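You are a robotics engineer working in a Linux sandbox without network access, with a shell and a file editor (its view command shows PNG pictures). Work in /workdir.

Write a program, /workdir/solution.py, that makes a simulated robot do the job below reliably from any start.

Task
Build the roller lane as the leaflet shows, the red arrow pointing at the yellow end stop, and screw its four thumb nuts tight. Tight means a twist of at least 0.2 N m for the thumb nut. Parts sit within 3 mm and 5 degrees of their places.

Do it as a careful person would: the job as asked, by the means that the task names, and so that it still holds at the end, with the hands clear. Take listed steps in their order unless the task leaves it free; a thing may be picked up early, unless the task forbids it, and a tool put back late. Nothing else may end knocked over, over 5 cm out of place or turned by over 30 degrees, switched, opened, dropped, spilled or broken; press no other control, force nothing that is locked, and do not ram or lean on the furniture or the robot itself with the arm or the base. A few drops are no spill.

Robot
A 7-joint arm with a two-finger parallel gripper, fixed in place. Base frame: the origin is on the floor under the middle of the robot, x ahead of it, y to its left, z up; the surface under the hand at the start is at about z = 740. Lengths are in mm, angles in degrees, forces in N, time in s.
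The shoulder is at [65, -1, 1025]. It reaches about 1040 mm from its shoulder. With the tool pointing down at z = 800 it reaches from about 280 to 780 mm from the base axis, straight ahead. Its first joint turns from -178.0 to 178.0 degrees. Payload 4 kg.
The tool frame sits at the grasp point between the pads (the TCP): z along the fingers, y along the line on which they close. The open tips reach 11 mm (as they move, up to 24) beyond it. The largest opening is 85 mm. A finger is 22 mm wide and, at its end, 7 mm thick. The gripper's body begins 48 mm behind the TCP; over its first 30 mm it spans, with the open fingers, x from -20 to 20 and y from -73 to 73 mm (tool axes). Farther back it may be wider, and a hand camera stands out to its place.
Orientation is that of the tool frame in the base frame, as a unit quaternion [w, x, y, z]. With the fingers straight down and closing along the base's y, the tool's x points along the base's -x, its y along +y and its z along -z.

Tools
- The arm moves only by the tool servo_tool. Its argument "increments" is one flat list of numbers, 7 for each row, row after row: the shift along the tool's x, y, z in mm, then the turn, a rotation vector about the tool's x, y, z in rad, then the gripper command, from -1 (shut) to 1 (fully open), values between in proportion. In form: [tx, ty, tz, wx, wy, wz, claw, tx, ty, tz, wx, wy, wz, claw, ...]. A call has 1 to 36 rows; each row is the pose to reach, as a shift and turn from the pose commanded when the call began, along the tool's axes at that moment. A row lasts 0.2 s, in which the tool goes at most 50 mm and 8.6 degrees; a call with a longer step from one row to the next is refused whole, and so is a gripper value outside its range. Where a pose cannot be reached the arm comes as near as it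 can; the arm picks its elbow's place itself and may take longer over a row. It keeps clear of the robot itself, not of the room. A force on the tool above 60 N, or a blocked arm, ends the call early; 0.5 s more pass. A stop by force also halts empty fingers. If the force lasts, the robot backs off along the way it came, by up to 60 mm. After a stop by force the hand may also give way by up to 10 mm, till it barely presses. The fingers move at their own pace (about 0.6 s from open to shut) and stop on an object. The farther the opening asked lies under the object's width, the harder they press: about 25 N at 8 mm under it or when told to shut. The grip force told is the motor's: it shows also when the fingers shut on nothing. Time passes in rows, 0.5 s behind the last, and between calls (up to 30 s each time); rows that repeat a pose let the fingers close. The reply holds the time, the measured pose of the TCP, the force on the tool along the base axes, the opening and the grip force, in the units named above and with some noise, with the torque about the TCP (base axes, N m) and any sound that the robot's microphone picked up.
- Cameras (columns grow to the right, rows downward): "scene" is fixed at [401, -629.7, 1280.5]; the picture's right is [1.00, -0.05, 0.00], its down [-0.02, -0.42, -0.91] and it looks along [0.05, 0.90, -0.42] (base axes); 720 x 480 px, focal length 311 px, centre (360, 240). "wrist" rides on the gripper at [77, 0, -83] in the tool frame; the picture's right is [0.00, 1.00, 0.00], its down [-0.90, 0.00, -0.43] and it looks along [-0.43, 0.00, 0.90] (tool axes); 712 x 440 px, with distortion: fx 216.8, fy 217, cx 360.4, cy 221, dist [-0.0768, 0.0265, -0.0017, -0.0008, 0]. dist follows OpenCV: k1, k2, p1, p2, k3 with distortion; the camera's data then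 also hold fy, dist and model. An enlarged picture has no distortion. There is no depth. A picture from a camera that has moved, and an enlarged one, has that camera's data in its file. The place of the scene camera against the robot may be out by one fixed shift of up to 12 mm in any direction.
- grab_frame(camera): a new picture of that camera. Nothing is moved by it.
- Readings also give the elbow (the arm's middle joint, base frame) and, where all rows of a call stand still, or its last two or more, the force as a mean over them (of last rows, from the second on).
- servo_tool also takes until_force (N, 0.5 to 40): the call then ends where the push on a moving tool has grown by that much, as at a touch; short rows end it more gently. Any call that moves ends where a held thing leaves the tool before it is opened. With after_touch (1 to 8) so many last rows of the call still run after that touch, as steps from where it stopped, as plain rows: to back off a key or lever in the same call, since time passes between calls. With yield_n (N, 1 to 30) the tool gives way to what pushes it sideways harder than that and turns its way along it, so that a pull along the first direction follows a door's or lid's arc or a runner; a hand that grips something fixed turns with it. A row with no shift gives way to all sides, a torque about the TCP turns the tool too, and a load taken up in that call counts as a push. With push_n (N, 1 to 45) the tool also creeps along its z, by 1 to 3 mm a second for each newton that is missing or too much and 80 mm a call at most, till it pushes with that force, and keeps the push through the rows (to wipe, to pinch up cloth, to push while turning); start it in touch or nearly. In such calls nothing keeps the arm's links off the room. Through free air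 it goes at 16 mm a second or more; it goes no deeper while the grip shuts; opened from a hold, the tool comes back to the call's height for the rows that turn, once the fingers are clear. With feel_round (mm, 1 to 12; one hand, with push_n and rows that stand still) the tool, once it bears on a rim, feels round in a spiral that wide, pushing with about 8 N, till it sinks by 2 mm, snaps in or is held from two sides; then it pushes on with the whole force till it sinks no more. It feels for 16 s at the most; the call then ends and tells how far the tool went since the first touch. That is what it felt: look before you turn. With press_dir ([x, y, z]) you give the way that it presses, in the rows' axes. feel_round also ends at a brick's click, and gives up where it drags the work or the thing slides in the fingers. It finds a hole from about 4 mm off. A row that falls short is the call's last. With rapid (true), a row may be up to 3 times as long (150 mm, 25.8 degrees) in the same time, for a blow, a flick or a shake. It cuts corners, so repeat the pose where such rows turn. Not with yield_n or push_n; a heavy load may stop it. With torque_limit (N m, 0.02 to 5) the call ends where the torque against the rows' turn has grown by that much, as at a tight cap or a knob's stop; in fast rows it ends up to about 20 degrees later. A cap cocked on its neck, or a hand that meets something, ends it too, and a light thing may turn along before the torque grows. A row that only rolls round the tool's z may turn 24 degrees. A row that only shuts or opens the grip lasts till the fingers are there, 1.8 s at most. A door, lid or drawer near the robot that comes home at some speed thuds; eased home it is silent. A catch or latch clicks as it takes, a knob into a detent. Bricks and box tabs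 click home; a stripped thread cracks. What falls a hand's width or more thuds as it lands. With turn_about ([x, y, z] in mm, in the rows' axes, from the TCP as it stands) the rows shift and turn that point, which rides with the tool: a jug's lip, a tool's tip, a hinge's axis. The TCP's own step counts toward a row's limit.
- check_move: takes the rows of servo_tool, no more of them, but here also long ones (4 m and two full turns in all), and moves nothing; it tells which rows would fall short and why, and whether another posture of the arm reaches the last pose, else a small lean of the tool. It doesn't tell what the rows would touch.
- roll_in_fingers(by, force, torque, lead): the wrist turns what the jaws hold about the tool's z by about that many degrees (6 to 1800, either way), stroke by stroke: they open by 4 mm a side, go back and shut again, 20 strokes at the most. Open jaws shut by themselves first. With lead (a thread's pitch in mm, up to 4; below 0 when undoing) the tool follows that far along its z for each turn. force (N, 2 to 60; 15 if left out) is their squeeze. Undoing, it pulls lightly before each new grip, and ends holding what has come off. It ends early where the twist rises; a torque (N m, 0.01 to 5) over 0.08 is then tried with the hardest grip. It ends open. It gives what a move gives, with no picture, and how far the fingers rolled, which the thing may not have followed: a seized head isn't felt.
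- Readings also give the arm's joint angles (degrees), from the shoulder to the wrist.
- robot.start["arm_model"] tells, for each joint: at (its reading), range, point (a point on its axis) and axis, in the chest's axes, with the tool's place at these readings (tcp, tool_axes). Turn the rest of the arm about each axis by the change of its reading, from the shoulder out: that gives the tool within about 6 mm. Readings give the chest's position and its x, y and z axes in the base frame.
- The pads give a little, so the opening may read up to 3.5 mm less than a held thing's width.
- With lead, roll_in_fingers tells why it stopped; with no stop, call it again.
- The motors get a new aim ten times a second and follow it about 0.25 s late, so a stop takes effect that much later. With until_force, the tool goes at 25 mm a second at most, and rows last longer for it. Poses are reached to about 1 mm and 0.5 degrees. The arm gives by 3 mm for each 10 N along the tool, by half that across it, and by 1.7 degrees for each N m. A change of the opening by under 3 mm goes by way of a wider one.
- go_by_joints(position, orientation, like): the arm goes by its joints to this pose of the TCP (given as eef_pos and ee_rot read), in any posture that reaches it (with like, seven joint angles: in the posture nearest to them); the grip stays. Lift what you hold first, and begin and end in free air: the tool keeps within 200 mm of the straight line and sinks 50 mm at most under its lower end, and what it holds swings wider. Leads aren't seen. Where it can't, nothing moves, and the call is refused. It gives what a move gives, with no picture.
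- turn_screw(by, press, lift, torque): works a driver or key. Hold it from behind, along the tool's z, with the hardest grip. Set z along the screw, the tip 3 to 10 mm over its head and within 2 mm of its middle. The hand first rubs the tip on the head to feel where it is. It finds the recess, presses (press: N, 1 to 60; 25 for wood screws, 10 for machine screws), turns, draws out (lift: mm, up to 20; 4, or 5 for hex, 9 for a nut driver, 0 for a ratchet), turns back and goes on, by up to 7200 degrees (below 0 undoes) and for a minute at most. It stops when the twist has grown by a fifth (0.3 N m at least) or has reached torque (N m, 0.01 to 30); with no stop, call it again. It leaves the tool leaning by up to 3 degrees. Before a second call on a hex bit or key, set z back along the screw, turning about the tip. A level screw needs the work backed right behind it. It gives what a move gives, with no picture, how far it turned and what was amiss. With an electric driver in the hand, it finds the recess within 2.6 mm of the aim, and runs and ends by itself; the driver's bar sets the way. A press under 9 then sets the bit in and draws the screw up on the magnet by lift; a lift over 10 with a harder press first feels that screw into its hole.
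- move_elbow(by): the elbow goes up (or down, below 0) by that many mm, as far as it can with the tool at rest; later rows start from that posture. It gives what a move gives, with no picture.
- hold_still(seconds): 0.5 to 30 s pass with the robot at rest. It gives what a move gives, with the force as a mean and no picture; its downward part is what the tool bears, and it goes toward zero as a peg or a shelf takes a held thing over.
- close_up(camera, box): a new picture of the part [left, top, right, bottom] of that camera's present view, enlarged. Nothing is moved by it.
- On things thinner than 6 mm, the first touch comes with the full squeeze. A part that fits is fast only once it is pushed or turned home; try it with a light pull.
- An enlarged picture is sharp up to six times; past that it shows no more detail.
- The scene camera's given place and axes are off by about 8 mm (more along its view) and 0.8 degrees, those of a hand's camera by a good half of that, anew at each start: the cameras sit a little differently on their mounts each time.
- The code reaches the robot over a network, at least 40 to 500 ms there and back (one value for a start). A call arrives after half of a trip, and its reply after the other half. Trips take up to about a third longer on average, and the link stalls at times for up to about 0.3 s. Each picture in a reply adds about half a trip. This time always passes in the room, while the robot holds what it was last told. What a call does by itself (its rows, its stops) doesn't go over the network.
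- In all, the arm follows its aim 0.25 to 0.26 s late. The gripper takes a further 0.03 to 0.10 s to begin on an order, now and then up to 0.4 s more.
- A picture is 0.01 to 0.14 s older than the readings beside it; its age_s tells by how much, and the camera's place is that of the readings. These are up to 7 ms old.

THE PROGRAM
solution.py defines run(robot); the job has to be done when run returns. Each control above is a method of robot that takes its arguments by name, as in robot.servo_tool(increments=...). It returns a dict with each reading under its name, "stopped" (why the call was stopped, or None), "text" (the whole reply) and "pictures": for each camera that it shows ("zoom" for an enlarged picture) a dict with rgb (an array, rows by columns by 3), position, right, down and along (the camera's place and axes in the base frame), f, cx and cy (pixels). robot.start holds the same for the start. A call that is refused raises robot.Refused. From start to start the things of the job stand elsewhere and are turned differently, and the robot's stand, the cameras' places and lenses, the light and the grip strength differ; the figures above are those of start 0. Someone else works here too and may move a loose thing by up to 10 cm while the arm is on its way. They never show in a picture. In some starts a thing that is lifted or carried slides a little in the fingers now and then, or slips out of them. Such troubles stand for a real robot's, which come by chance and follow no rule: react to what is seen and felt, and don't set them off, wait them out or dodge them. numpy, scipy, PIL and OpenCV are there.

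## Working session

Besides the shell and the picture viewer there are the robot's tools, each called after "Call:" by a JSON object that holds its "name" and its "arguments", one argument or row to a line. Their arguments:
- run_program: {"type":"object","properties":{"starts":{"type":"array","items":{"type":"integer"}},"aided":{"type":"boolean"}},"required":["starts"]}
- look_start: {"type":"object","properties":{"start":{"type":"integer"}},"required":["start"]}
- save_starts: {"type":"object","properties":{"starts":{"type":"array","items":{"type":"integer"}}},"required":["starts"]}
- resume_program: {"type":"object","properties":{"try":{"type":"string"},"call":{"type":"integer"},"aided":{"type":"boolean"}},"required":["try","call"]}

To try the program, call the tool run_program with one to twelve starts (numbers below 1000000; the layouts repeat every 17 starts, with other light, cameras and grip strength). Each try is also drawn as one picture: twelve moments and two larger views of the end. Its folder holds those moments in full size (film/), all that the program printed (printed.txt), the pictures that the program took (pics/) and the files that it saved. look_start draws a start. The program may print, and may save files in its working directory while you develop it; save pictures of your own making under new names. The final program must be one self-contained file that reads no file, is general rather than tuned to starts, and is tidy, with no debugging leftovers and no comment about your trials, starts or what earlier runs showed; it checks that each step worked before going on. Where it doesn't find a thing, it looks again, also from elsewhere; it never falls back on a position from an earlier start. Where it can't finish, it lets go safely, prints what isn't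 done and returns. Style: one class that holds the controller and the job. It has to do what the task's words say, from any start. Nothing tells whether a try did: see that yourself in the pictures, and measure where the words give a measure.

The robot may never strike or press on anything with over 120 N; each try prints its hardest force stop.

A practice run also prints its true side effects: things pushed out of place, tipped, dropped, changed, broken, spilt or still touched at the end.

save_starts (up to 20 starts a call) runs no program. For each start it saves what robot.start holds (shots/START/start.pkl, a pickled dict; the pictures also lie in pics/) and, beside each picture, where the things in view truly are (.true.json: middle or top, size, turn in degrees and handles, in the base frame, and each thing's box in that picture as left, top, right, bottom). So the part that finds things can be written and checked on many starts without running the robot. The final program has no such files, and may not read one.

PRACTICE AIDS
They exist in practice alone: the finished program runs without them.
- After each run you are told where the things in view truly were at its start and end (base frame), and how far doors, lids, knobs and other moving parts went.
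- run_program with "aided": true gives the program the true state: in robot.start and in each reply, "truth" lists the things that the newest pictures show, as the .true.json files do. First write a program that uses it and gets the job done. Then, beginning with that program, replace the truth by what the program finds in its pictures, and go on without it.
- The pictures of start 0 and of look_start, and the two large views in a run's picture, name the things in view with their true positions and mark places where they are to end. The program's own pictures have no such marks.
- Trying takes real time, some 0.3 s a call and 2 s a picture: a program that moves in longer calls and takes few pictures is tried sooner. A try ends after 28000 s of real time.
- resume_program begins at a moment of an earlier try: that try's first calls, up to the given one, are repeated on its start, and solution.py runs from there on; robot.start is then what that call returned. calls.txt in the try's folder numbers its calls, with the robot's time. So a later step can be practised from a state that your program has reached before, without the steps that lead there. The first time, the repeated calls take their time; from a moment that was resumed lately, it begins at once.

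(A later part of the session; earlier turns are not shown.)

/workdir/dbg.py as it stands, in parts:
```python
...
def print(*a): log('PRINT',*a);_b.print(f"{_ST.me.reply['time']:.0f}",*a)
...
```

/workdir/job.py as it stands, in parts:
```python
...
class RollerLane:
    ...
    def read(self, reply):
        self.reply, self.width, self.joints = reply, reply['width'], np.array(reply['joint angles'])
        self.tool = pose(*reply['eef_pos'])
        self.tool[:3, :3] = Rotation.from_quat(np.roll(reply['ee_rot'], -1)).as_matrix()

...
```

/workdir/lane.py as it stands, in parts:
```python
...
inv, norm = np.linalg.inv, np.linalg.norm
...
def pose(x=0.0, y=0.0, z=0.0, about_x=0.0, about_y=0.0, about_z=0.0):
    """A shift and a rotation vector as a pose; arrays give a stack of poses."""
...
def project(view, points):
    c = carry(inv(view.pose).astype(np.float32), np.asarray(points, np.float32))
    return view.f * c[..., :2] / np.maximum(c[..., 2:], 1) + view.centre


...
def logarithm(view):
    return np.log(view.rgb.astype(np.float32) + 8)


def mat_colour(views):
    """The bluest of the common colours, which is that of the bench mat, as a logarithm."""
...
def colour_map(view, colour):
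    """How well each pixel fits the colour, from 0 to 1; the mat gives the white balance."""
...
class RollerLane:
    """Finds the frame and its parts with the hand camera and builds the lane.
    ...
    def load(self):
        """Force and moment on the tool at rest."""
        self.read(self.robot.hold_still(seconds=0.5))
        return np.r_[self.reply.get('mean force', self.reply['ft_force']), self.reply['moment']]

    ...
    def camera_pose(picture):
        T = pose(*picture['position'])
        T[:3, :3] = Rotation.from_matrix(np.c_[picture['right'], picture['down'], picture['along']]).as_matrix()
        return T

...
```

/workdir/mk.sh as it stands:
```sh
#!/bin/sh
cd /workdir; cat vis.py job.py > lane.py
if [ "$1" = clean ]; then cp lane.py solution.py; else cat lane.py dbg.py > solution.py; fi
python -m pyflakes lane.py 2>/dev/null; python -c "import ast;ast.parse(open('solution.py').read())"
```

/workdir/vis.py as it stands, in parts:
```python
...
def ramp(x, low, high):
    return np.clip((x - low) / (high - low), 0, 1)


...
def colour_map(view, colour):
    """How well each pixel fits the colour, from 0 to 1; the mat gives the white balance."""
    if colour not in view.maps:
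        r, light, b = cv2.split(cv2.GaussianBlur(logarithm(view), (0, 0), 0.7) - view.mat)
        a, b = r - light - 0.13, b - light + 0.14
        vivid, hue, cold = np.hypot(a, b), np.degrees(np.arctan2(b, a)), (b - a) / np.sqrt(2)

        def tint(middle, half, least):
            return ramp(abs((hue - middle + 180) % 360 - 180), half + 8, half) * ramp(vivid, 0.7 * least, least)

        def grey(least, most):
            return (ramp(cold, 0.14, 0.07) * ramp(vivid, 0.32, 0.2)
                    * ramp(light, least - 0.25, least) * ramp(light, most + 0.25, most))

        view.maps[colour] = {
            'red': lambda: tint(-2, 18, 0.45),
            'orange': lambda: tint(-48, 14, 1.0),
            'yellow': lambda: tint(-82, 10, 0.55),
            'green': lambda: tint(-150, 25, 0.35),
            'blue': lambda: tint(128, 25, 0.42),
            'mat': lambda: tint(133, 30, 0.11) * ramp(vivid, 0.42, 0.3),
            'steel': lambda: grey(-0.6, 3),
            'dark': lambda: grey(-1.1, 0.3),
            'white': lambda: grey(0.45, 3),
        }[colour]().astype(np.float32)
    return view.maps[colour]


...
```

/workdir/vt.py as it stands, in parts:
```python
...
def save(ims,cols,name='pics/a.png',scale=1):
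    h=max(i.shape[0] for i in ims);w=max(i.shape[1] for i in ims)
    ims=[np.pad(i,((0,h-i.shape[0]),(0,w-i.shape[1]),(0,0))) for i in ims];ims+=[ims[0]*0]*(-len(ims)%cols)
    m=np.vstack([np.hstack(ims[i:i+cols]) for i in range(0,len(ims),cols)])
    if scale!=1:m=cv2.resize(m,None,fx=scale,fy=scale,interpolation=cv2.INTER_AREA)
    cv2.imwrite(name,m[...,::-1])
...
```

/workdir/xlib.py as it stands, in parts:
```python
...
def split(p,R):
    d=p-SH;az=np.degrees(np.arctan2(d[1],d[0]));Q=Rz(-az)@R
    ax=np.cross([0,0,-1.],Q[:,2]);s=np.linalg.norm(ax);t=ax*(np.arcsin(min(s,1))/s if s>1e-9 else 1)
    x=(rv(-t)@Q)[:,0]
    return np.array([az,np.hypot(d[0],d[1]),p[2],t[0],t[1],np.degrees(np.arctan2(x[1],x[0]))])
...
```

Call:
{"name": "run_program", "arguments": {
  "starts": [162,163,164,165,166,167,168,169,170,171,172,173]
}}

```text
start 162: the program ran to its end; ended at 2280 s after 1068 calls; force stops 0; side effects: none; picture: runs/030_start162/film.png
truly, at the start (base frame, mm): lane frame middle [481.0, -151.0, 787.0], turned -88.0 degrees; steel roller middle [557.0, -496.0, 760.0], turned 4.0 degrees; steel roller middle [408.0, -506.0, 760.0], turned 4.0 degrees; brake roller middle [458.0, -503.0, 760.0], turned 4.0 degrees; steel roller middle [657.0, -489.0, 760.0], turned 4.0 degrees; steel roller middle [507.0, -499.0, 760.0], turned 4.0 degrees; brake roller middle [607.0, -492.0, 760.0], turned 4.0 degrees; end stop middle [531.0, 379.0, 775.0], turned -76.0 degrees; entry plate middle [323.0, -647.0, 759.0], turned 6.0 degrees; spacer middle [606.0, -109.0, 751.0], turned 150.0 degrees; spacer middle [342.0, 21.0, 751.0], turned 84.0 degrees; keeper strip middle [490.0, 125.0, 756.0], turned 3.0 degrees; guide rail middle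 [484.0, 225.0, 758.0], turned 3.0 degrees; spacer middle [395.0, 63.0, 751.0], turned 16.0 degrees; spacer middle [284.0, -163.0, 751.0], turned -118.0 degrees; keeper strip middle [487.0, 173.0, 756.0], turned 3.0 degrees
truly, at the end (base frame, mm): lane frame middle [481.0, -151.0, 787.0], turned -88.0 degrees; steel roller middle [484.0, -174.0, 772.0], turned 92.0 degrees; steel roller middle [477.0, -36.0, 772.0], turned 92.0 degrees; brake roller middle [481.0, -129.0, 772.0], turned 92.0 degrees; steel roller middle [486.0, -220.0, 772.0], turned 92.0 degrees; steel roller middle [480.0, -82.0, 772.0], turned 92.0 degrees; brake roller middle [487.0, -266.0, 772.0], turned 92.0 degrees; end stop middle [488.0, -319.0, 780.0], turned -88.0 degrees; entry plate middle [477.0, 17.0, 764.0], turned 92.0 degrees; spacer middle [606.0, -109.0, 751.0], turned 150.0 degrees; spacer middle [474.0, 124.0, 751.0], turned 145.0 degrees; keeper strip middle [560.0, -149.0, 784.0], turned -88.0 degrees; guide rail middle [484.0, 225.0, 758.0], turned 3.0 degrees; spacer middle [525.0, 101.0, 751.0], turned -45.0 degrees; spacer middle [284.0, -163.0, 751.0], turned -118.0 degrees; keeper strip middle [404.0, -154.0, 784.0], turned -88.0 degrees
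Not done: a spacer could not be found or fitted, which leaves out: spacer, spacer, spacer, spacer, guide rail, guide rail, thumb nut, thumb nut, thumb nut, thumb nut.

start 163: the program ran to its end; ended at 1731 s after 907 calls; force stops 0; side effects: none; picture: runs/030_start163/film.png
truly, at the start (base frame, mm): lane frame middle [471.0, -54.0, 787.0], turned -89.0 degrees; steel roller middle [472.0, -358.0, 760.0], turned 13.0 degrees; steel roller middle [326.0, -392.0, 760.0], turned 13.0 degrees; brake roller middle [375.0, -381.0, 760.0], turned 13.0 degrees; steel roller middle [728.0, -342.0, 754.0], turned -143.0 degrees; steel roller middle [424.0, -369.0, 760.0], turned 13.0 degrees; brake roller middle [521.0, -347.0, 760.0], turned 13.0 degrees; end stop middle [568.0, 434.0, 775.0], turned 94.0 degrees; entry plate middle [406.0, -577.0, 759.0], turned 161.0 degrees; spacer middle [607.0, 168.0, 751.0], turned 111.0 degrees; spacer middle [349.0, 144.0, 751.0], turned 21.0 degrees; keeper strip middle [456.0, 221.0, 756.0], turned 2.0 degrees; guide rail middle [452.0, 320.0, 758.0], turned 2.0 degrees; spacer middle [273.0, 211.0, 751.0], turned -124.0 degrees; spacer middle [326.0, 93.0, 751.0], turned 118.0 degrees; keeper strip middle [454.0, 269.0, 756.0], turned 2.0 degrees
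truly, at the end (base frame, mm): lane frame middle [471.0, -54.0, 787.0], turned -89.0 degrees; steel roller middle [471.0, -77.0, 772.0], turned 91.0 degrees; steel roller middle [470.0, 62.0, 772.0], turned 91.0 degrees; brake roller middle [472.0, -168.0, 772.0], turned 91.0 degrees; steel roller middle [472.0, -123.0, 772.0], turned -89.0 degrees; steel roller middle [470.0, 15.0, 772.0], turned 91.0 degrees; brake roller middle [468.0, -31.0, 772.0], turned 91.0 degrees; end stop middle [472.0, -222.0, 780.0], turned 91.0 degrees; entry plate middle [470.0, 114.0, 764.0], turned -90.0 degrees; keeper strip middle [549.0, -53.0, 784.0], turned -89.0 degrees; guide rail middle [548.0, -54.0, 816.0], turned -89.0 degrees; keeper strip middle [393.0, -56.0, 784.0], turned -89.0 degrees; guide rail middle [392.0, -55.0, 816.0], turned -89.0 degrees; thumb nut middle [394.0, -198.0, 830.0], turned -109.0 degrees; thumb nut middle [550.0, -196.0, 830.0], turned -37.0 degrees; thumb nut middle [547.0, 90.0, 830.0], turned 113.0 degrees
the brake roller slipped out of the fingers
the guide rail slipped out of the fingers
a thumb nut is tight: the twist rose to 0.40 N m
a thumb nut is tight: the twist rose to 0.40 N m
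a thumb nut is tight: the twist rose to 0.40 N m
a thumb nut is tight: the twist rose to 0.40 N m
The lane is built and its four nuts are tight.

start 164: the program ran to its end; ended at 1745 s after 957 calls; force stops 0; side effects: none; picture: runs/030_start164/film.png
truly, at the start (base frame, mm): lane frame middle [358.0, 358.0, 787.0], turned -45.0 degrees; steel roller middle [627.0, 147.0, 760.0], turned 40.0 degrees; steel roller middle [512.0, 50.0, 760.0], turned 40.0 degrees; brake roller middle [551.0, 82.0, 760.0], turned 40.0 degrees; steel roller middle [704.0, 211.0, 760.0], turned 40.0 degrees; steel roller middle [589.0, 115.0, 760.0], turned 40.0 degrees; brake roller middle [665.0, 179.0, 760.0], turned 40.0 degrees; end stop middle [-15.0, 741.0, 775.0], turned -31.0 degrees; entry plate middle [762.0, 8.0, 759.0], turned 117.0 degrees; spacer middle [216.0, 318.0, 751.0], turned 161.0 degrees; spacer middle [196.0, 352.0, 751.0], turned 167.0 degrees; keeper strip middle [187.0, 589.0, 756.0], turned 47.0 degrees; guide rail middle [114.0, 657.0, 758.0], turned 47.0 degrees; spacer middle [399.0, 497.0, 751.0], turned 69.0 degrees; spacer middle [101.0, 447.0, 751.0], turned -145.0 degrees; keeper strip middle [152.0, 621.0, 756.0], turned 47.0 degrees
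truly, at the end (base frame, mm): lane frame middle [358.0, 359.0, 787.0], turned -45.0 degrees; steel roller middle [407.0, 311.0, 772.0], turned 135.0 degrees; steel roller middle [278.0, 441.0, 772.0], turned 135.0 degrees; brake roller middle [342.0, 375.0, 772.0], turned 135.0 degrees; steel roller middle [311.0, 408.0, 772.0], turned 135.0 degrees; steel roller middle [376.0, 344.0, 772.0], turned 135.0 degrees; brake roller middle [439.0, 278.0, 772.0], turned 135.0 degrees; end stop middle [479.0, 241.0, 780.0], turned -45.0 degrees; entry plate middle [240.0, 477.0, 764.0], turned 135.0 degrees; keeper strip middle [414.0, 414.0, 784.0], turned 135.0 degrees; guide rail middle [413.0, 414.0, 816.0], turned 135.0 degrees; spacer middle [405.0, 203.0, 799.0], turned 26.0 degrees; keeper strip middle [304.0, 304.0, 784.0], turned 135.0 degrees; guide rail middle [303.0, 304.0, 816.0], turned 135.0 degrees; thumb nut middle [405.0, 202.0, 830.0], turned -136.0 degrees; thumb nut middle [515.0, 313.0, 830.0], turned 76.0 degrees
the brake roller slipped out of the fingers
the guide rail does not go in
a thumb nut is tight: the twist rose to 0.40 N m
a thumb nut is tight: the twist rose to 0.40 N m
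a thumb nut is tight: the twist rose to 0.40 N m
a thumb nut is tight: the twist rose to 0.40 N m
The lane is built and its four nuts are tight.

start 165: the program ran to its end; ended at 1717 s after 855 calls; force stops 0; side effects: none; picture: runs/030_start165/film.png
truly, at the start (base frame, mm): lane frame middle [361.0, 382.0, 787.0], turned -46.0 degrees; steel roller middle [651.0, 183.0, 760.0], turned 50.0 degrees; steel roller middle [554.0, 69.0, 760.0], turned 50.0 degrees; brake roller middle [586.0, 107.0, 760.0], turned 50.0 degrees; steel roller middle [716.0, 259.0, 760.0], turned 50.0 degrees; steel roller middle [619.0, 145.0, 760.0], turned 50.0 degrees; brake roller middle [683.0, 221.0, 760.0], turned 50.0 degrees; end stop middle [-80.0, 693.0, 775.0], turned -69.0 degrees; entry plate middle [797.0, 34.0, 759.0], turned -84.0 degrees; spacer middle [-30.0, 499.0, 751.0], turned 2.0 degrees; spacer middle [159.0, 418.0, 751.0], turned -95.0 degrees; keeper strip middle [197.0, 548.0, 756.0], turned 42.0 degrees; guide rail middle [130.0, 623.0, 758.0], turned 42.0 degrees; spacer middle [202.0, 324.0, 751.0], turned 125.0 degrees; spacer middle [368.0, 213.0, 751.0], turned -48.0 degrees; keeper strip middle [165.0, 584.0, 756.0], turned 42.0 degrees
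truly, at the end (base frame, mm): lane frame middle [362.0, 383.0, 787.0], turned -46.0 degrees; steel roller middle [411.0, 335.0, 772.0], turned 134.0 degrees; steel roller middle [282.0, 467.0, 772.0], turned 134.0 degrees; brake roller middle [347.0, 400.0, 772.0], turned 134.0 degrees; steel roller middle [315.0, 433.0, 772.0], turned 134.0 degrees; steel roller middle [378.0, 367.0, 772.0], turned 134.0 degrees; brake roller middle [441.0, 299.0, 772.0], turned 134.0 degrees; end stop middle [478.0, 262.0, 780.0], turned -46.0 degrees; entry plate middle [247.0, 505.0, 764.0], turned -46.0 degrees; keeper strip middle [418.0, 436.0, 784.0], turned 134.0 degrees; guide rail middle [418.0, 437.0, 816.0], turned 134.0 degrees; spacer middle [405.0, 226.0, 799.0], turned -95.0 degrees; keeper strip middle [306.0, 329.0, 784.0], turned 134.0 degrees; guide rail middle [306.0, 329.0, 816.0], turned 134.0 degrees; thumb nut middle [319.0, 540.0, 830.0], turned 128.0 degrees; thumb nut middle [405.0, 226.0, 830.0], turned 47.0 degrees
a thumb nut is tight: the twist rose to 0.40 N m
a thumb nut is tight: the twist rose to 0.40 N m
a thumb nut is tight: the twist rose to 0.40 N m
a thumb nut is tight: the twist rose to 0.40 N m
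The lane is built and its four nuts are tight.

start 166: the program ran to its end; ended at 1918 s after 833 calls; force stops 0; side effects: none; picture: runs/030_start166/film.png
truly, at the start (base frame, mm): lane frame middle [357.0, 352.0, 787.0], turned -43.0 degrees; steel roller middle [579.0, 151.0, 760.0], turned 48.0 degrees; steel roller middle [479.0, 39.0, 760.0], turned 48.0 degrees; brake roller middle [512.0, 76.0, 760.0], turned 48.0 degrees; steel roller middle [646.0, 225.0, 760.0], turned 48.0 degrees; steel roller middle [546.0, 114.0, 760.0], turned 48.0 degrees; brake roller middle [612.0, 188.0, 760.0], turned 48.0 degrees; end stop middle [-50.0, 701.0, 775.0], turned -99.0 degrees; entry plate middle [731.0, 56.0, 759.0], turned 179.0 degrees; spacer middle [53.0, 426.0, 751.0], turned 108.0 degrees; spacer middle [160.0, 327.0, 751.0], turned 124.0 degrees; keeper strip middle [195.0, 560.0, 756.0], turned 38.0 degrees; guide rail middle [133.0, 639.0, 758.0], turned 38.0 degrees; spacer middle [381.0, 527.0, 751.0], turned -159.0 degrees; spacer middle [483.0, 401.0, 751.0], turned 150.0 degrees; keeper strip middle [165.0, 598.0, 756.0], turned 38.0 degrees
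truly, at the end (base frame, mm): lane frame middle [357.0, 352.0, 787.0], turned -43.0 degrees; steel roller middle [408.0, 306.0, 772.0], turned 137.0 degrees; steel roller middle [273.0, 432.0, 772.0], turned 137.0 degrees; brake roller middle [340.0, 368.0, 772.0], turned 137.0 degrees; steel roller middle [307.0, 401.0, 772.0], turned 137.0 degrees; steel roller middle [374.0, 337.0, 772.0], turned 137.0 degrees; brake roller middle [442.0, 274.0, 772.0], turned 137.0 degrees; end stop middle [480.0, 239.0, 780.0], turned 137.0 degrees; entry plate middle [235.0, 467.0, 764.0], turned 137.0 degrees; keeper strip middle [410.0, 410.0, 784.0], turned 137.0 degrees; guide rail middle [409.0, 410.0, 816.0], turned 137.0 degrees; spacer middle [409.0, 198.0, 799.0], turned 157.0 degrees; keeper strip middle [304.0, 296.0, 784.0], turned 137.0 degrees; guide rail middle [304.0, 295.0, 816.0], turned 137.0 degrees; thumb nut middle [515.0, 313.0, 830.0], turned 177.0 degrees; thumb nut middle [199.0, 392.0, 830.0], turned -82.0 degrees
the fingers did not get the spacer
a thumb nut is tight: the twist rose to 0.40 N m
a thumb nut is tight: the twist rose to 0.40 N m
a thumb nut is tight: the twist rose to 0.40 N m
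a thumb nut is tight: the twist rose to 0.40 N m
The lane is built and its four nuts are tight.

start 167: the program ran to its end; ended at 1782 s after 893 calls; force stops 0; side effects: none; picture: runs/030_start167/film.png
truly, at the start (base frame, mm): lane frame middle [453.0, -119.0, 787.0], turned -91.0 degrees; steel roller middle [489.0, -415.0, 760.0], turned 6.0 degrees; steel roller middle [340.0, -432.0, 760.0], turned 6.0 degrees; brake roller middle [389.0, -426.0, 760.0], turned 6.0 degrees; steel roller middle [588.0, -405.0, 760.0], turned 6.0 degrees; steel roller middle [439.0, -421.0, 760.0], turned 6.0 degrees; brake roller middle [539.0, -410.0, 760.0], turned 6.0 degrees; end stop middle [395.0, 377.0, 775.0], turned -89.0 degrees; entry plate middle [455.0, -679.0, 759.0], turned 121.0 degrees; spacer middle [597.0, 81.0, 751.0], turned -124.0 degrees; spacer middle [318.0, -236.0, 751.0], turned 90.0 degrees; keeper strip middle [433.0, 161.0, 756.0], turned 0.0 degrees; guide rail middle [493.0, 459.0, 746.0], turned 169.0 degrees; spacer middle [603.0, 27.0, 751.0], turned 49.0 degrees; spacer middle [609.0, -211.0, 751.0], turned 111.0 degrees; keeper strip middle [434.0, 209.0, 756.0], turned 0.0 degrees
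truly, at the end (base frame, mm): lane frame middle [452.0, -119.0, 787.0], turned -91.0 degrees; steel roller middle [453.0, -188.0, 772.0], turned 89.0 degrees; steel roller middle [455.0, -3.0, 772.0], turned 89.0 degrees; brake roller middle [452.0, -96.0, 772.0], turned 89.0 degrees; steel roller middle [455.0, -50.0, 772.0], turned 89.0 degrees; steel roller middle [453.0, -141.0, 772.0], turned 89.0 degrees; brake roller middle [451.0, -234.0, 772.0], turned 89.0 degrees; end stop middle [450.0, -286.0, 780.0], turned -91.0 degrees; entry plate middle [454.0, 49.0, 764.0], turned -90.0 degrees; keeper strip middle [530.0, -119.0, 784.0], turned -90.0 degrees; guide rail middle [374.0, -118.0, 816.0], turned 89.0 degrees; spacer middle [373.0, -260.0, 799.0], turned 82.0 degrees; keeper strip middle [375.0, -118.0, 784.0], turned -91.0 degrees; guide rail middle [530.0, -120.0, 816.0], turned -91.0 degrees; thumb nut middle [372.0, -261.0, 830.0], turned -179.0 degrees; thumb nut middle [532.0, 23.0, 830.0], turned 24.0 degrees
the guide rail slipped out of the fingers
the guide rail is not where it was seen
a thumb nut is tight: the twist rose to 0.40 N m
a thumb nut is tight: the twist rose to 0.40 N m
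a thumb nut is tight: the twist rose to 0.40 N m
a thumb nut is tight: the twist rose to 0.40 N m
The lane is built and its four nuts are tight.

start 168: the program ran to its end; ended at 1502 s after 809 calls; force stops 0; side effects: none; picture: runs/030_start168/film.png
truly, at the start (base frame, mm): lane frame middle [457.0, 5.0, 787.0], turned -88.0 degrees; steel roller middle [550.0, -352.0, 760.0], turned 5.0 degrees; steel roller middle [400.0, -364.0, 760.0], turned 5.0 degrees; brake roller middle [450.0, -360.0, 760.0], turned 5.0 degrees; steel roller middle [649.0, -343.0, 760.0], turned 5.0 degrees; steel roller middle [500.0, -356.0, 760.0], turned 5.0 degrees; brake roller middle [600.0, -348.0, 760.0], turned 5.0 degrees; end stop middle [410.0, 535.0, 775.0], turned -112.0 degrees; entry plate middle [517.0, -533.0, 759.0], turned -54.0 degrees; spacer middle [639.0, 52.0, 751.0], turned -169.0 degrees; spacer middle [302.0, 289.0, 751.0], turned -9.0 degrees; keeper strip middle [488.0, 242.0, 756.0], turned -8.0 degrees; guide rail middle [503.0, 341.0, 758.0], turned -8.0 degrees; spacer middle [303.0, 192.0, 751.0], turned 19.0 degrees; spacer middle [325.0, 103.0, 751.0], turned -178.0 degrees; keeper strip middle [495.0, 290.0, 756.0], turned -8.0 degrees
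truly, at the end (base frame, mm): lane frame middle [458.0, 5.0, 787.0], turned -88.0 degrees; steel roller middle [460.0, -64.0, 772.0], turned 92.0 degrees; steel roller middle [456.0, 120.0, 772.0], turned 92.0 degrees; brake roller middle [457.0, 28.0, 772.0], turned 92.0 degrees; steel roller middle [457.0, 74.0, 772.0], turned 92.0 degrees; steel roller middle [458.0, -17.0, 772.0], turned 92.0 degrees; brake roller middle [461.0, -110.0, 772.0], turned 92.0 degrees; end stop middle [462.0, -163.0, 780.0], turned -88.0 degrees; entry plate middle [454.0, 174.0, 764.0], turned -88.0 degrees; keeper strip middle [536.0, 8.0, 784.0], turned -88.0 degrees; guide rail middle [536.0, 7.0, 816.0], turned -89.0 degrees; keeper strip middle [380.0, 3.0, 784.0], turned -88.0 degrees; guide rail middle [380.0, 3.0, 816.0], turned -89.0 degrees; thumb nut middle [384.0, -140.0, 830.0], turned 144.0 degrees; thumb nut middle [376.0, 146.0, 830.0], turned 15.0 degrees; thumb nut middle [540.0, -135.0, 830.0], turned 123.0 degrees
a thumb nut is tight: the twist rose to 0.40 N m
a thumb nut is tight: the twist rose to 0.40 N m
a thumb nut is tight: the twist rose to 0.40 N m
a thumb nut is tight: the twist rose to 0.40 N m
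The lane is built and its four nuts are tight.

start 169: the program ran to its end; ended at 1540 s after 849 calls; force stops 0; side effects: none; picture: runs/030_start169/film.png
truly, at the start (base frame, mm): lane frame middle [415.0, 390.0, 787.0], turned -35.0 degrees; steel roller middle [690.0, 218.0, 760.0], turned 46.0 degrees; steel roller middle [585.0, 111.0, 760.0], turned 46.0 degrees; brake roller middle [620.0, 147.0, 760.0], turned 46.0 degrees; steel roller middle [760.0, 289.0, 760.0], turned 46.0 degrees; steel roller middle [655.0, 182.0, 760.0], turned 46.0 degrees; brake roller middle [725.0, 254.0, 760.0], turned 46.0 degrees; end stop middle [-25.0, 744.0, 775.0], turned -166.0 degrees; entry plate middle [760.0, -5.0, 759.0], turned -141.0 degrees; spacer middle [129.0, 432.0, 751.0], turned -71.0 degrees; spacer middle [218.0, 513.0, 751.0], turned 32.0 degrees; keeper strip middle [228.0, 614.0, 756.0], turned 45.0 degrees; guide rail middle [158.0, 685.0, 758.0], turned 45.0 degrees; spacer middle [259.0, 570.0, 751.0], turned -44.0 degrees; spacer middle [167.0, 466.0, 751.0], turned 177.0 degrees; keeper strip middle [194.0, 648.0, 756.0], turned 45.0 degrees
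truly, at the end (base frame, mm): lane frame middle [415.0, 391.0, 787.0], turned -35.0 degrees; steel roller middle [433.0, 378.0, 772.0], turned 145.0 degrees; steel roller middle [321.0, 458.0, 772.0], turned 145.0 degrees; brake roller middle [395.0, 404.0, 772.0], turned 145.0 degrees; steel roller middle [472.0, 351.0, 772.0], turned 145.0 degrees; steel roller middle [359.0, 432.0, 772.0], turned 145.0 degrees; brake roller middle [508.0, 324.0, 772.0], turned 144.0 degrees; end stop middle [553.0, 294.0, 780.0], turned 145.0 degrees; entry plate middle [279.0, 488.0, 764.0], turned -35.0 degrees; spacer middle [344.0, 537.0, 799.0], turned -76.0 degrees; keeper strip middle [460.0, 454.0, 784.0], turned -35.0 degrees; guide rail middle [460.0, 455.0, 816.0], turned -35.0 degrees; spacer middle [487.0, 244.0, 799.0], turned -110.0 degrees; spacer middle [577.0, 372.0, 799.0], turned 172.0 degrees; keeper strip middle [370.0, 327.0, 784.0], turned -35.0 degrees; guide rail middle [370.0, 327.0, 816.0], turned -36.0 degrees
a thumb nut is tight: the twist rose to 0.40 N m
a thumb nut is tight: the twist rose to 0.40 N m
a thumb nut is tight: the twist rose to 0.40 N m
a thumb nut is tight: the twist rose to 0.40 N m
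The lane is built and its four nuts are tight.

start 170: the program ran to its end; ended at 1575 s after 870 calls; force stops 0; side effects: none; picture: runs/030_start170/film.png
truly, at the start (base frame, mm): lane frame middle [535.0, 310.0, 787.0], turned -62.0 degrees; steel roller middle [772.0, 110.0, 760.0], turned 43.0 degrees; steel roller middle [661.0, 8.0, 760.0], turned 43.0 degrees; brake roller middle [698.0, 42.0, 760.0], turned 43.0 degrees; steel roller middle [845.0, 177.0, 760.0], turned 43.0 degrees; steel roller middle [735.0, 76.0, 760.0], turned 43.0 degrees; brake roller middle [809.0, 144.0, 760.0], turned 43.0 degrees; end stop middle [97.0, 635.0, 775.0], turned 117.0 degrees; entry plate middle [880.0, -67.0, 759.0], turned -140.0 degrees; spacer middle [368.0, 161.0, 751.0], turned 170.0 degrees; spacer middle [207.0, 356.0, 751.0], turned 175.0 degrees; keeper strip middle [326.0, 510.0, 756.0], turned 41.0 degrees; guide rail middle [260.0, 585.0, 758.0], turned 41.0 degrees; spacer middle [467.0, 58.0, 751.0], turned -49.0 degrees; spacer middle [371.0, 213.0, 751.0], turned 6.0 degrees; keeper strip middle [294.0, 546.0, 756.0], turned 41.0 degrees
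truly, at the end (base frame, mm): lane frame middle [535.0, 309.0, 787.0], turned -62.0 degrees; steel roller middle [546.0, 290.0, 772.0], turned 118.0 degrees; steel roller middle [481.0, 412.0, 772.0], turned 118.0 degrees; brake roller middle [525.0, 331.0, 772.0], turned 118.0 degrees; steel roller middle [568.0, 248.0, 772.0], turned 118.0 degrees; steel roller middle [503.0, 372.0, 772.0], turned 118.0 degrees; brake roller middle [589.0, 208.0, 772.0], turned 118.0 degrees; end stop middle [611.0, 161.0, 780.0], turned 118.0 degrees; entry plate middle [457.0, 458.0, 764.0], turned -63.0 degrees; spacer middle [538.0, 472.0, 799.0], turned -163.0 degrees; spacer middle [670.0, 220.0, 799.0], turned 171.0 degrees; keeper strip middle [604.0, 346.0, 784.0], turned 118.0 degrees; guide rail middle [604.0, 346.0, 816.0], turned 117.0 degrees; keeper strip middle [467.0, 273.0, 784.0], turned 118.0 degrees; guide rail middle [466.0, 273.0, 816.0], turned 118.0 degrees; thumb nut middle [537.0, 472.0, 830.0], turned -65.0 degrees
the end stop slipped out of the fingers
a thumb nut is tight: the twist rose to 0.40 N m
a thumb nut is tight: the twist rose to 0.40 N m
a thumb nut is tight: the twist rose to 0.40 N m
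a thumb nut is tight: the twist rose to 0.40 N m
The lane is built and its four nuts are tight.

start 171: the program ran to its end; ended at 1553 s after 807 calls; force stops 0; side effects: none; picture: runs/030_start171/film.png
truly, at the start (base frame, mm): lane frame middle [518.0, -65.0, 787.0], turned 88.0 degrees; steel roller middle [576.0, -391.0, 760.0], turned -15.0 degrees; steel roller middle [431.0, -353.0, 760.0], turned -15.0 degrees; brake roller middle [479.0, -366.0, 760.0], turned -15.0 degrees; steel roller middle [672.0, -416.0, 760.0], turned -15.0 degrees; steel roller middle [527.0, -379.0, 760.0], turned -15.0 degrees; brake roller middle [624.0, -404.0, 760.0], turned -15.0 degrees; end stop middle [428.0, 517.0, 775.0], turned 124.0 degrees; entry plate middle [528.0, -582.0, 759.0], turned 57.0 degrees; spacer middle [283.0, 63.0, 751.0], turned -82.0 degrees; spacer middle [280.0, -93.0, 751.0], turned 113.0 degrees; keeper strip middle [470.0, 180.0, 756.0], turned 3.0 degrees; guide rail middle [466.0, 280.0, 758.0], turned 3.0 degrees; spacer middle [393.0, 34.0, 751.0], turned -50.0 degrees; spacer middle [385.0, 76.0, 751.0], turned -116.0 degrees; keeper strip middle [468.0, 228.0, 756.0], turned 3.0 degrees
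truly, at the end (base frame, mm): lane frame middle [518.0, -65.0, 787.0], turned 88.0 degrees; steel roller middle [521.0, -43.0, 772.0], turned 88.0 degrees; steel roller middle [515.0, -181.0, 772.0], turned 88.0 degrees; brake roller middle [517.0, -89.0, 772.0], turned 88.0 degrees; steel roller middle [521.0, 3.0, 772.0], turned 88.0 degrees; steel roller middle [518.0, -134.0, 772.0], turned 88.0 degrees; brake roller middle [522.0, 50.0, 772.0], turned 88.0 degrees; end stop middle [524.0, 103.0, 780.0], turned 88.0 degrees; entry plate middle [514.0, -232.0, 764.0], turned 88.0 degrees; spacer middle [592.0, -210.0, 799.0], turned -114.0 degrees; spacer middle [601.0, 76.0, 799.0], turned 111.0 degrees; keeper strip middle [441.0, -63.0, 784.0], turned -92.0 degrees; guide rail middle [440.0, -63.0, 816.0], turned -92.0 degrees; spacer middle [436.0, -205.0, 799.0], turned -149.0 degrees; keeper strip middle [597.0, -68.0, 784.0], turned -92.0 degrees; guide rail middle [596.0, -68.0, 816.0], turned -92.0 degrees
a thumb nut is tight: the twist rose to 0.40 N m
a thumb nut is tight: the twist rose to 0.40 N m
a thumb nut is tight: the twist rose to 0.40 N m
a thumb nut is tight: the twist rose to 0.40 N m
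The lane is built and its four nuts are tight.

start 172: the program ran to its end; ended at 1491 s after 812 calls; force stops 0; side effects: none; picture: runs/030_start172/film.png
truly, at the start (base frame, mm): lane frame middle [487.0, -184.0, 787.0], turned -82.0 degrees; steel roller middle [491.0, -518.0, 760.0], turned 1.0 degrees; steel roller middle [341.0, -521.0, 760.0], turned 1.0 degrees; brake roller middle [391.0, -520.0, 760.0], turned 1.0 degrees; steel roller middle [591.0, -516.0, 760.0], turned 1.0 degrees; steel roller middle [441.0, -519.0, 760.0], turned 1.0 degrees; brake roller middle [541.0, -517.0, 760.0], turned 1.0 degrees; end stop middle [468.0, 321.0, 775.0], turned -59.0 degrees; entry plate middle [364.0, -716.0, 759.0], turned 48.0 degrees; spacer middle [331.0, -199.0, 751.0], turned 0.0 degrees; spacer middle [314.0, 34.0, 751.0], turned 77.0 degrees; keeper strip middle [527.0, 72.0, 756.0], turned -2.0 degrees; guide rail middle [530.0, 172.0, 758.0], turned -2.0 degrees; spacer middle [344.0, 140.0, 751.0], turned -37.0 degrees; spacer middle [310.0, -64.0, 751.0], turned 69.0 degrees; keeper strip middle [529.0, 120.0, 756.0], turned -2.0 degrees
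truly, at the end (base frame, mm): lane frame middle [487.0, -183.0, 787.0], turned -82.0 degrees; steel roller middle [491.0, -206.0, 772.0], turned 98.0 degrees; steel roller middle [472.0, -69.0, 772.0], turned 98.0 degrees; brake roller middle [485.0, -161.0, 772.0], turned 98.0 degrees; steel roller middle [498.0, -251.0, 772.0], turned 98.0 degrees; steel roller middle [478.0, -115.0, 772.0], turned 98.0 degrees; brake roller middle [503.0, -297.0, 772.0], turned 98.0 degrees; end stop middle [510.0, -349.0, 780.0], turned -82.0 degrees; entry plate middle [465.0, -16.0, 764.0], turned 98.0 degrees; spacer middle [585.0, -314.0, 799.0], turned -53.0 degrees; spacer middle [430.0, -336.0, 799.0], turned 26.0 degrees; keeper strip middle [564.0, -173.0, 784.0], turned -82.0 degrees; guide rail middle [564.0, -173.0, 816.0], turned -82.0 degrees; spacer middle [544.0, -31.0, 799.0], turned -60.0 degrees; keeper strip middle [410.0, -195.0, 784.0], turned -82.0 degrees; guide rail middle [410.0, -194.0, 816.0], turned -82.0 degrees
a thumb nut is tight: the twist rose to 0.40 N m
a thumb nut is tight: the twist rose to 0.40 N m
a thumb nut is tight: the twist rose to 0.40 N m
a thumb nut is tight: the twist rose to 0.40 N m
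The lane is built and its four nuts are tight.

start 173: the program ran to its end; ended at 1504 s after 837 calls; force stops 0; side effects: none; picture: runs/030_start173/film.png
truly, at the start (base frame, mm): lane frame middle [463.0, -170.0, 787.0], turned 89.0 degrees; steel roller middle [494.0, -490.0, 760.0], turned -7.0 degrees; steel roller middle [345.0, -471.0, 760.0], turned -7.0 degrees; brake roller middle [395.0, -478.0, 760.0], turned -7.0 degrees; steel roller middle [749.0, -464.0, 754.0], turned 20.0 degrees; steel roller middle [444.0, -484.0, 760.0], turned -7.0 degrees; brake roller middle [544.0, -496.0, 760.0], turned -7.0 degrees; end stop middle [381.0, 367.0, 775.0], turned 101.0 degrees; entry plate middle [569.0, -643.0, 759.0], turned -83.0 degrees; spacer middle [273.0, -45.0, 751.0], turned 64.0 degrees; spacer middle [320.0, 171.0, 751.0], turned 104.0 degrees; keeper strip middle [511.0, 115.0, 756.0], turned 6.0 degrees; guide rail middle [500.0, 215.0, 758.0], turned 6.0 degrees; spacer middle [303.0, -1.0, 751.0], turned -154.0 degrees; spacer middle [636.0, -58.0, 751.0], turned 77.0 degrees; keeper strip middle [506.0, 163.0, 756.0], turned 6.0 degrees
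truly, at the end (base frame, mm): lane frame middle [463.0, -170.0, 787.0], turned 89.0 degrees; steel roller middle [464.0, -146.0, 772.0], turned 89.0 degrees; steel roller middle [463.0, -285.0, 772.0], turned 89.0 degrees; brake roller middle [463.0, -193.0, 772.0], turned 89.0 degrees; steel roller middle [465.0, -100.0, 772.0], turned -91.0 degrees; steel roller middle [463.0, -239.0, 772.0], turned 89.0 degrees; brake roller middle [467.0, -55.0, 772.0], turned 89.0 degrees; end stop middle [468.0, -3.0, 780.0], turned 89.0 degrees; entry plate middle [461.0, -337.0, 764.0], turned -91.0 degrees; keeper strip middle [385.0, -168.0, 784.0], turned -91.0 degrees; guide rail middle [386.0, -168.0, 816.0], turned -91.0 degrees; spacer middle [545.0, -29.0, 799.0], turned 45.0 degrees; keeper strip middle [541.0, -171.0, 784.0], turned -91.0 degrees; guide rail middle [542.0, -172.0, 816.0], turned -91.0 degrees; thumb nut middle [389.0, -25.0, 830.0], turned 156.0 degrees; thumb nut middle [538.0, -315.0, 830.0], turned 145.0 degrees
a thumb nut is tight: the twist rose to 0.40 N m
a thumb nut is tight: the twist rose to 0.40 N m
a thumb nut is tight: the twist rose to 0.40 N m
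a thumb nut is tight: the twist rose to 0.40 N m
The lane is built and its four nuts are tight.
```

```bash
cd /workdir; ls runs/030_start162/pics | wc -l; ls runs/030_start162/pics | sed -n '1,8p;150,160p' | tr '\n' ' '; awk '{print $1,$2,$4}' runs/030_start162/calls.txt | grep -n close_up | awk 'NR%25==1' | tr '\n' ';'; f=$(ls runs/030_start162/pics/*.json | sed -n 5p); echo $f; cat $f; cat vt.py | head -40
```

```text
662
000_scene.json 000_scene.png 000_wrist.json 000_wrist.png 005_zoom.json 005_zoom.png 006_zoom.json 006_zoom.png 1111_zoom.png 1114_zoom.json 1114_zoom.png 1117_zoom.json 1117_zoom.png 1120_zoom.json 1120_zoom.png 1123_zoom.json 1123_zoom.png 1126_zoom.json 1126_zoom.png 4:4 11.4 close_up;50:50 99.8 close_up;157:157 258.7 close_up;263:263 408.0 close_up;370:370 627.0 close_up;445:445 803.7 close_up;520:520 968.2 close_up;599:599 1152.7 close_up;678:678 1349.8 close_up;753:753 1528.6 close_up;830:830 1708.1 close_up;905:905 1888.5 close_up;980:980 2066.5 close_up;1055:1055 2248.9 close_up;runs/030_start162/pics/007_zoom.json
{"position": [467.5, 110.3, 1145.7], "right": [0.2553, -0.9669, -0.002], "down": [-0.9621, -0.2538, -0.1001], "along": [0.0962, 0.0275, -0.995], "f": 408.4, "cx": 363.8, "cy": 125.4, "age_s": 0.085}from vis import *
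import pickle,time,sys,glob
np.set_printoptions(precision=2,suppress=True,linewidth=200)
S=[17,20,22,23,25,28,31,33]
def toolpose(p,q):
    T=np.eye(4);T[:3,3]=p;T[:3,:3]=Rotation.from_quat(np.roll(q,-1)).as_matrix();return T
def mk(v,corr=np.eye(4),bias=np.zeros(3),mat=None):
    T=np.eye(4);T[:3,:3]=Rotation.from_matrix(np.c_[v['right'],v['down'],v['along']]).as_matrix();T[:3,3]=v['position']-bias
    rgb=v['rgb'];tool=toolpose(v['tcp'],v['rot']) if 'tcp' in v else None
    return Record(rgb=rgb,log=np.log(rgb.astype(np.float32)+8),raw=T,pose=T@corr,f=float(v['f']),centre=np.float32([v['cx'],v['cy']]),size=np.array(rgb.shape[1::-1]),maps={},mat=mat,tool=tool,hiding=[(hand(v['width']),tool)] if tool is not None else [],truth=v.get('truth'),width=v.get('width'))
def ld(run,n,**k): return mk(pickle.load(open(f'{run}/{n}.pkl','rb')),**k)
def th(v,name):
    t=v.truth;t=t['things'] if isinstance(t,dict) else t
    return [x for x in t if x['name']==name]
def draw(v,thing,at,im=None,col=(0,255,255),hiding=()):
    im=v.rgb.copy() if im is None else im
    p,n,_=seen_edges(v,thing,at)
    for u in project(v,carry(at,p)): cv2.circle(im,(int(round(u[0]*16)),int(round(u[1]*16))),12,col,-1,cv2.LINE_AA,4)
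    return im
def save(ims,cols,name='pics/a.png',scale=1):
    h=max(i.shape[0] for i in ims);w=max(i.shape[1] for i in ims)
    ims=[np.pad(i,((0,h-i.shape[0]),(0,w-i.shape[1]),(0,0))) for i in ims];ims+=[ims[0]*0]*(-len(ims)%cols)
    m=np.vstack([np.hstack(ims[i:i+cols]) for i in range(0,len(ims),cols)])
    if scale!=1:m=cv2.resize(m,None,fx=scale,fy=scale,interpolation=cv2.INTER_AREA)
    cv2.imwrite(name,m[...,::-1])
def lv(run,n):
    d=pickle.load(open(f'runs/{run}/v{n:04d}.pkl','rb'));v=Record(**d);v.rgb=cv2.imdecode(v.jpg,1);v.log=np.log(v.rgb.astype(np.float32)+8);v.maps={}
    v.hiding=[(hand(v.width),v.tool)]
    if v.held:v.hiding.append((PARTS[v.held[0]],v.tool@v.held[1]))
    v.lane=[] if v.frame is None else [(FRAME,v.frame)]+[(PARTS[n],v.frame@p) for n,p in v.placed]
    return v
def ids(run): return sorted(int(f[-8:-4]) for f in glob.glob(f'runs/{run}/v*.pkl'))
```

View /workdir/runs/030_start162/film.png

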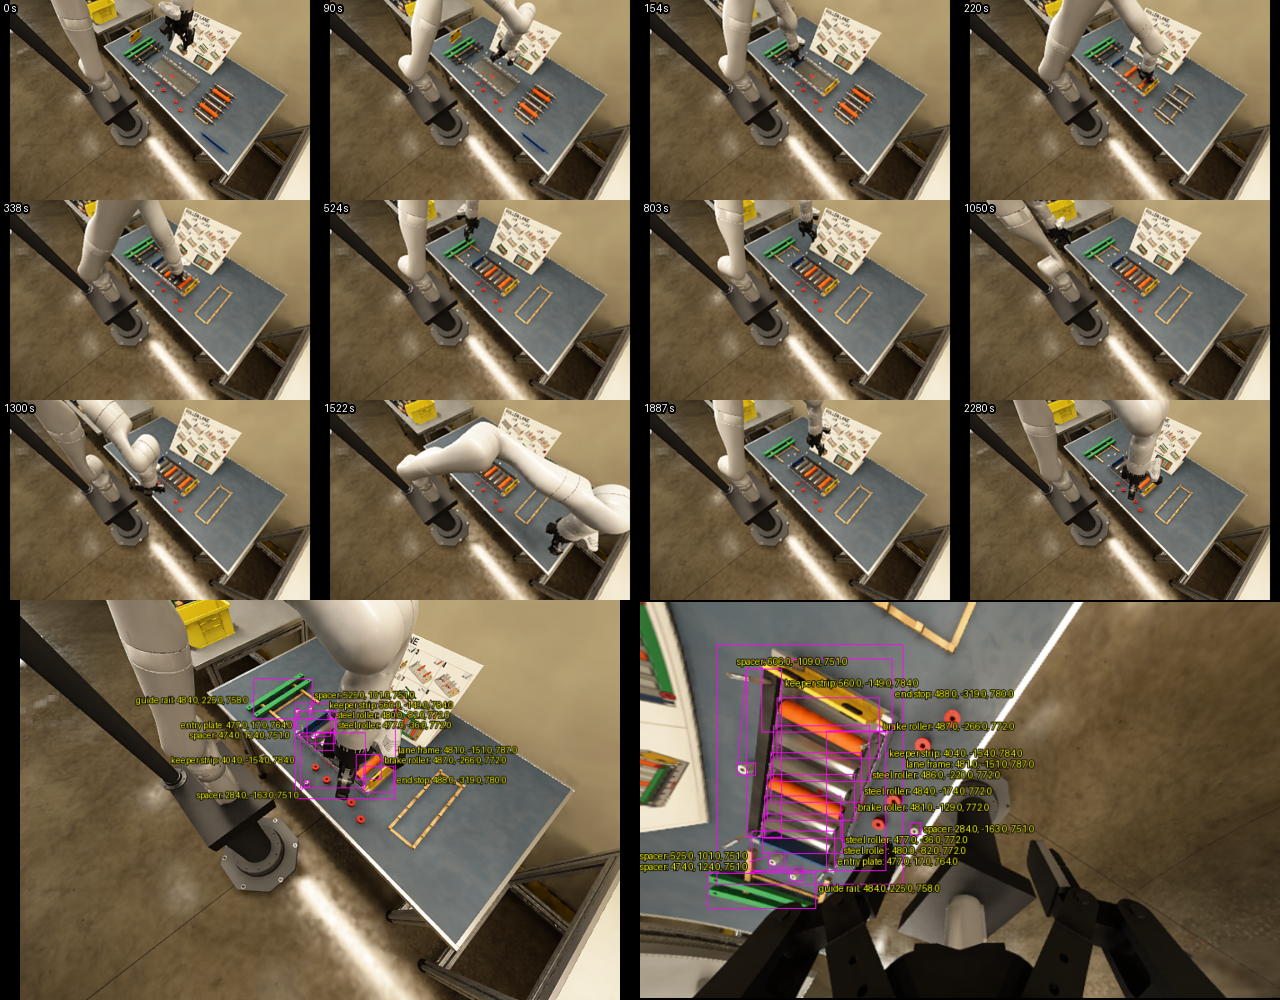

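```bash
cd /workdir; cat > cl.py <<'E'
# views from a clean run's pics
import glob,json,cv2,numpy as np
from lane import *
np.set_printoptions(precision=2,suppress=True,linewidth=200)
def nums(run): return sorted(int(f.split('/')[-1].split('_')[0]) for f in glob.glob(f'runs/{run}/pics/*_zoom.json'))
def view(run,n,mat=None):
    d=json.load(open(f'runs/{run}/pics/{n:03d}_zoom.json'));rgb=cv2.imread(f'runs/{run}/pics/{n:03d}_zoom.png')[...,::-1].copy()
    T=RollerLane.camera_pose(d)
    return Record(rgb=rgb,maps={},told=T,pose=T,f=float(d['f']),centre=np.float32([d['cx'],d['cy']]),mat=mat,size=np.array(rgb.shape[1::-1]),hiding=[],id=n,tool=T)
E
python - <<'E'
from cl import *
import vt
run='030_start162';N=nums(run);print(N[:30])
V=[view(run,n) for n in N[:21]];mat=mat_colour(V);print('mat',mat,np.exp(mat)-8)
ims=[]
for v in V+[view(run,n) for n in N if 360<n<400]:
    v.mat=mat
    for p in [(606,-109),(342,21),(395,63),(284,-163)]:
        u=project(v,np.array([[*p,755.]]))[0];s=v.f/norm(v.pose[:3,3]-(*p,755))
        if (u>25).all() and (u<v.size-25).all() and s>0.9:
            h=int(22*s);c=lambda im:cv2.resize(cv2.getRectSubPix(im,(2*h,2*h),tuple(map(float,u))),(110,110))
            L=cv2.GaussianBlur(logarithm(v),(0,0),.7)-mat;Lc=c(L);m=Lc[...,1]>np.percentile(Lc[...,1],93);r,l,b=np.median(Lc[m],0);a,b=r-l-.13,b-l+.14
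            if len(ims)<24:
                print(v.id,p,'rgb',np.median(c(v.rgb)[m],0),'light %.2f vivid %.2f cold %.2f'%(l,np.hypot(a,b),(b-a)/2**.5),'bg',np.median(Lc[...,1]).round(2),'white',c(colour_map(v,'white'))[m].mean().round(2))
                ims.append(np.hstack([c(v.rgb),np.dstack([c(colour_map(v,'white'))*255]*3).astype(np.uint8)]))
vt.save(ims,6)
E
```

```text
[5, 6, 7, 10, 11, 12, 14, 15, 16, 19, 20, 21, 23, 24, 25, 28, 29, 30, 34, 37, 41, 44, 48, 51, 57, 59, 67, 69, 80, 82]
mat [4.86 4.87 4.84] [121.59 122.66 118.81]
7 (342, 21) rgb [255. 255. 251.] light 0.68 vivid 0.19 cold 0.19 bg 0.08 white 0.01
7 (395, 63) rgb [255. 255. 251.] light 0.66 vivid 0.19 cold 0.19 bg 0.04 white 0.02
15 (606, -109) rgb [255. 255. 250.] light 0.66 vivid 0.19 cold 0.19 bg 0.05 white 0.03
16 (606, -109) rgb [255. 254. 234.] light 0.65 vivid 0.15 cold 0.15 bg -0.19 white 0.1
16 (342, 21) rgb [255. 254. 245.] light 0.67 vivid 0.17 cold 0.17 bg -0.1 white 0.02
16 (395, 63) rgb [37. 28. 20.] light -1.29 vivid 0.12 cold -0.12 bg -1.52 white 0.0
16 (284, -163) rgb [255. 255. 243.] light 0.70 vivid 0.17 cold 0.17 bg -0.08 white 0.0
21 (284, -163) rgb [255. 255. 254.] light 0.70 vivid 0.21 cold 0.21 bg 0.06 white 0.0
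24 (284, -163) rgb [255. 255. 255.] light 0.70 vivid 0.21 cold 0.21 bg 0.16 white 0.0
25 (606, -109) rgb [255. 254. 250.] light 0.67 vivid 0.19 cold 0.19 bg -0.01 white 0.03
25 (342, 21) rgb [255. 255. 251.] light 0.68 vivid 0.19 cold 0.19 bg 0.09 white 0.01
25 (395, 63) rgb [255. 255. 252.] light 0.68 vivid 0.19 cold 0.19 bg -0.02 white 0.01
25 (284, -163) rgb [255. 255. 255.] light 0.70 vivid 0.21 cold 0.21 bg 0.25 white 0.0
30 (342, 21) rgb [255. 254. 242.] light 0.66 vivid 0.17 cold 0.17 bg -0.09 white 0.05
30 (395, 63) rgb [254. 254. 225.] light 0.66 vivid 0.13 cold 0.12 bg -0.23 white 0.25
34 (606, -109) rgb [249. 220. 181.] light 0.55 vivid 0.02 cold -0.01 bg -0.41 white 1.0
41 (606, -109) rgb [255. 255. 250.] light 0.68 vivid 0.19 cold 0.19 bg -0.08 white 0.01
362 (342, 21) rgb [140. 140. 136.] light 0.13 vivid 0.18 cold 0.18 bg 0.11 white 0.0
362 (395, 63) rgb [255. 255. 253.] light 0.70 vivid 0.20 cold 0.20 bg 0.09 white 0.0
375 (342, 21) rgb [145. 144. 139.] light 0.15 vivid 0.18 cold 0.18 bg 0.13 white 0.0
375 (395, 63) rgb [255. 255. 254.] light 0.70 vivid 0.21 cold 0.20 bg 0.08 white 0.02
378 (395, 63) rgb [255. 255. 254.] light 0.70 vivid 0.21 cold 0.20 bg 0.01 white 0.02
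381 (342, 21) rgb [158. 156. 150.] light 0.23 vivid 0.17 cold 0.17 bg 0.21 white 0.0
381 (395, 63) rgb [255. 255. 254.] light 0.70 vivid 0.21 cold 0.20 bg 0.11 white 0.0
```

View /workdir/pics/a.png

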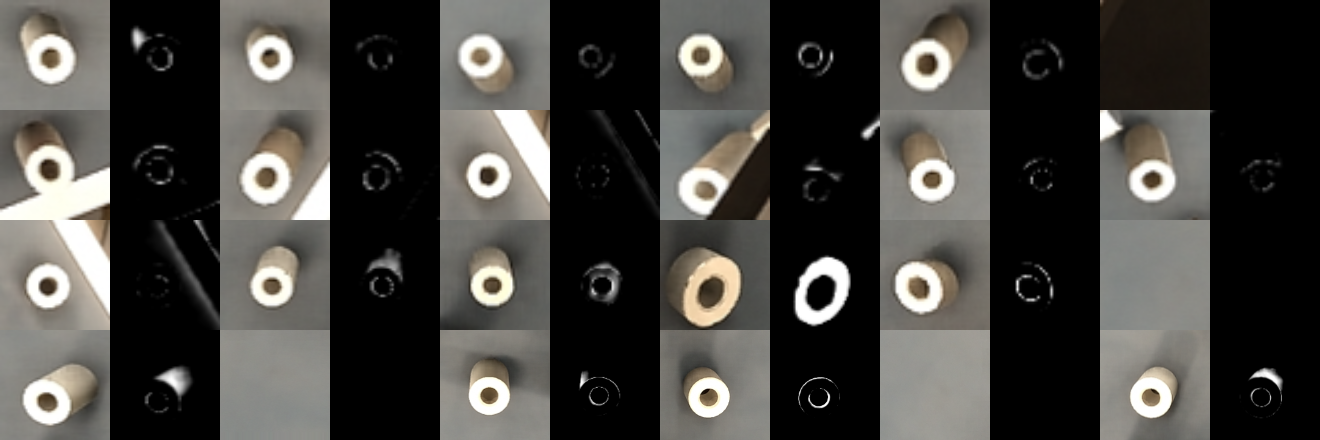

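```bash
cd /workdir; python - <<'E'
v=open('vis.py').read()
a='''    """How well each pixel fits the colour, from 0 to 1; the mat gives the white balance."""
    if colour not in view.maps:
        r, light, b = cv2.split(cv2.GaussianBlur(logarithm(view), (0, 0), 0.7) - view.mat)
        a, b = r - light - 0.13, b - light + 0.14
'''
b='''    """How well each pixel fits the colour, from 0 to 1. The mat gives the white balance; glare has no tint."""
    if colour not in view.maps:
        r, light, b = cv2.split(cv2.GaussianBlur(logarithm(view), (0, 0), 0.7) - view.mat)
        tinted = ramp(np.minimum.reduce(cv2.split(view.rgb)).astype(np.float32), 240, 200)
        a, b = tinted * (r - light - 0.13), tinted * (b - light + 0.14)
'''
assert a in v;open('vis.py','w').write(v.replace(a,b))
E
./mk.sh clean; python lint.py; ls shots | tr '\n' ' '; ls shots/6 shots/6/pics
```

```text
[]
0 1 10 11 12 13 14 15 16 2 3 4 5 6 7 8 9 shots/6:
pics
start.pkl

shots/6/pics:
000_scene.json
000_scene.png
000_scene.true.json
000_wrist.json
000_wrist.png
000_wrist.true.json
```

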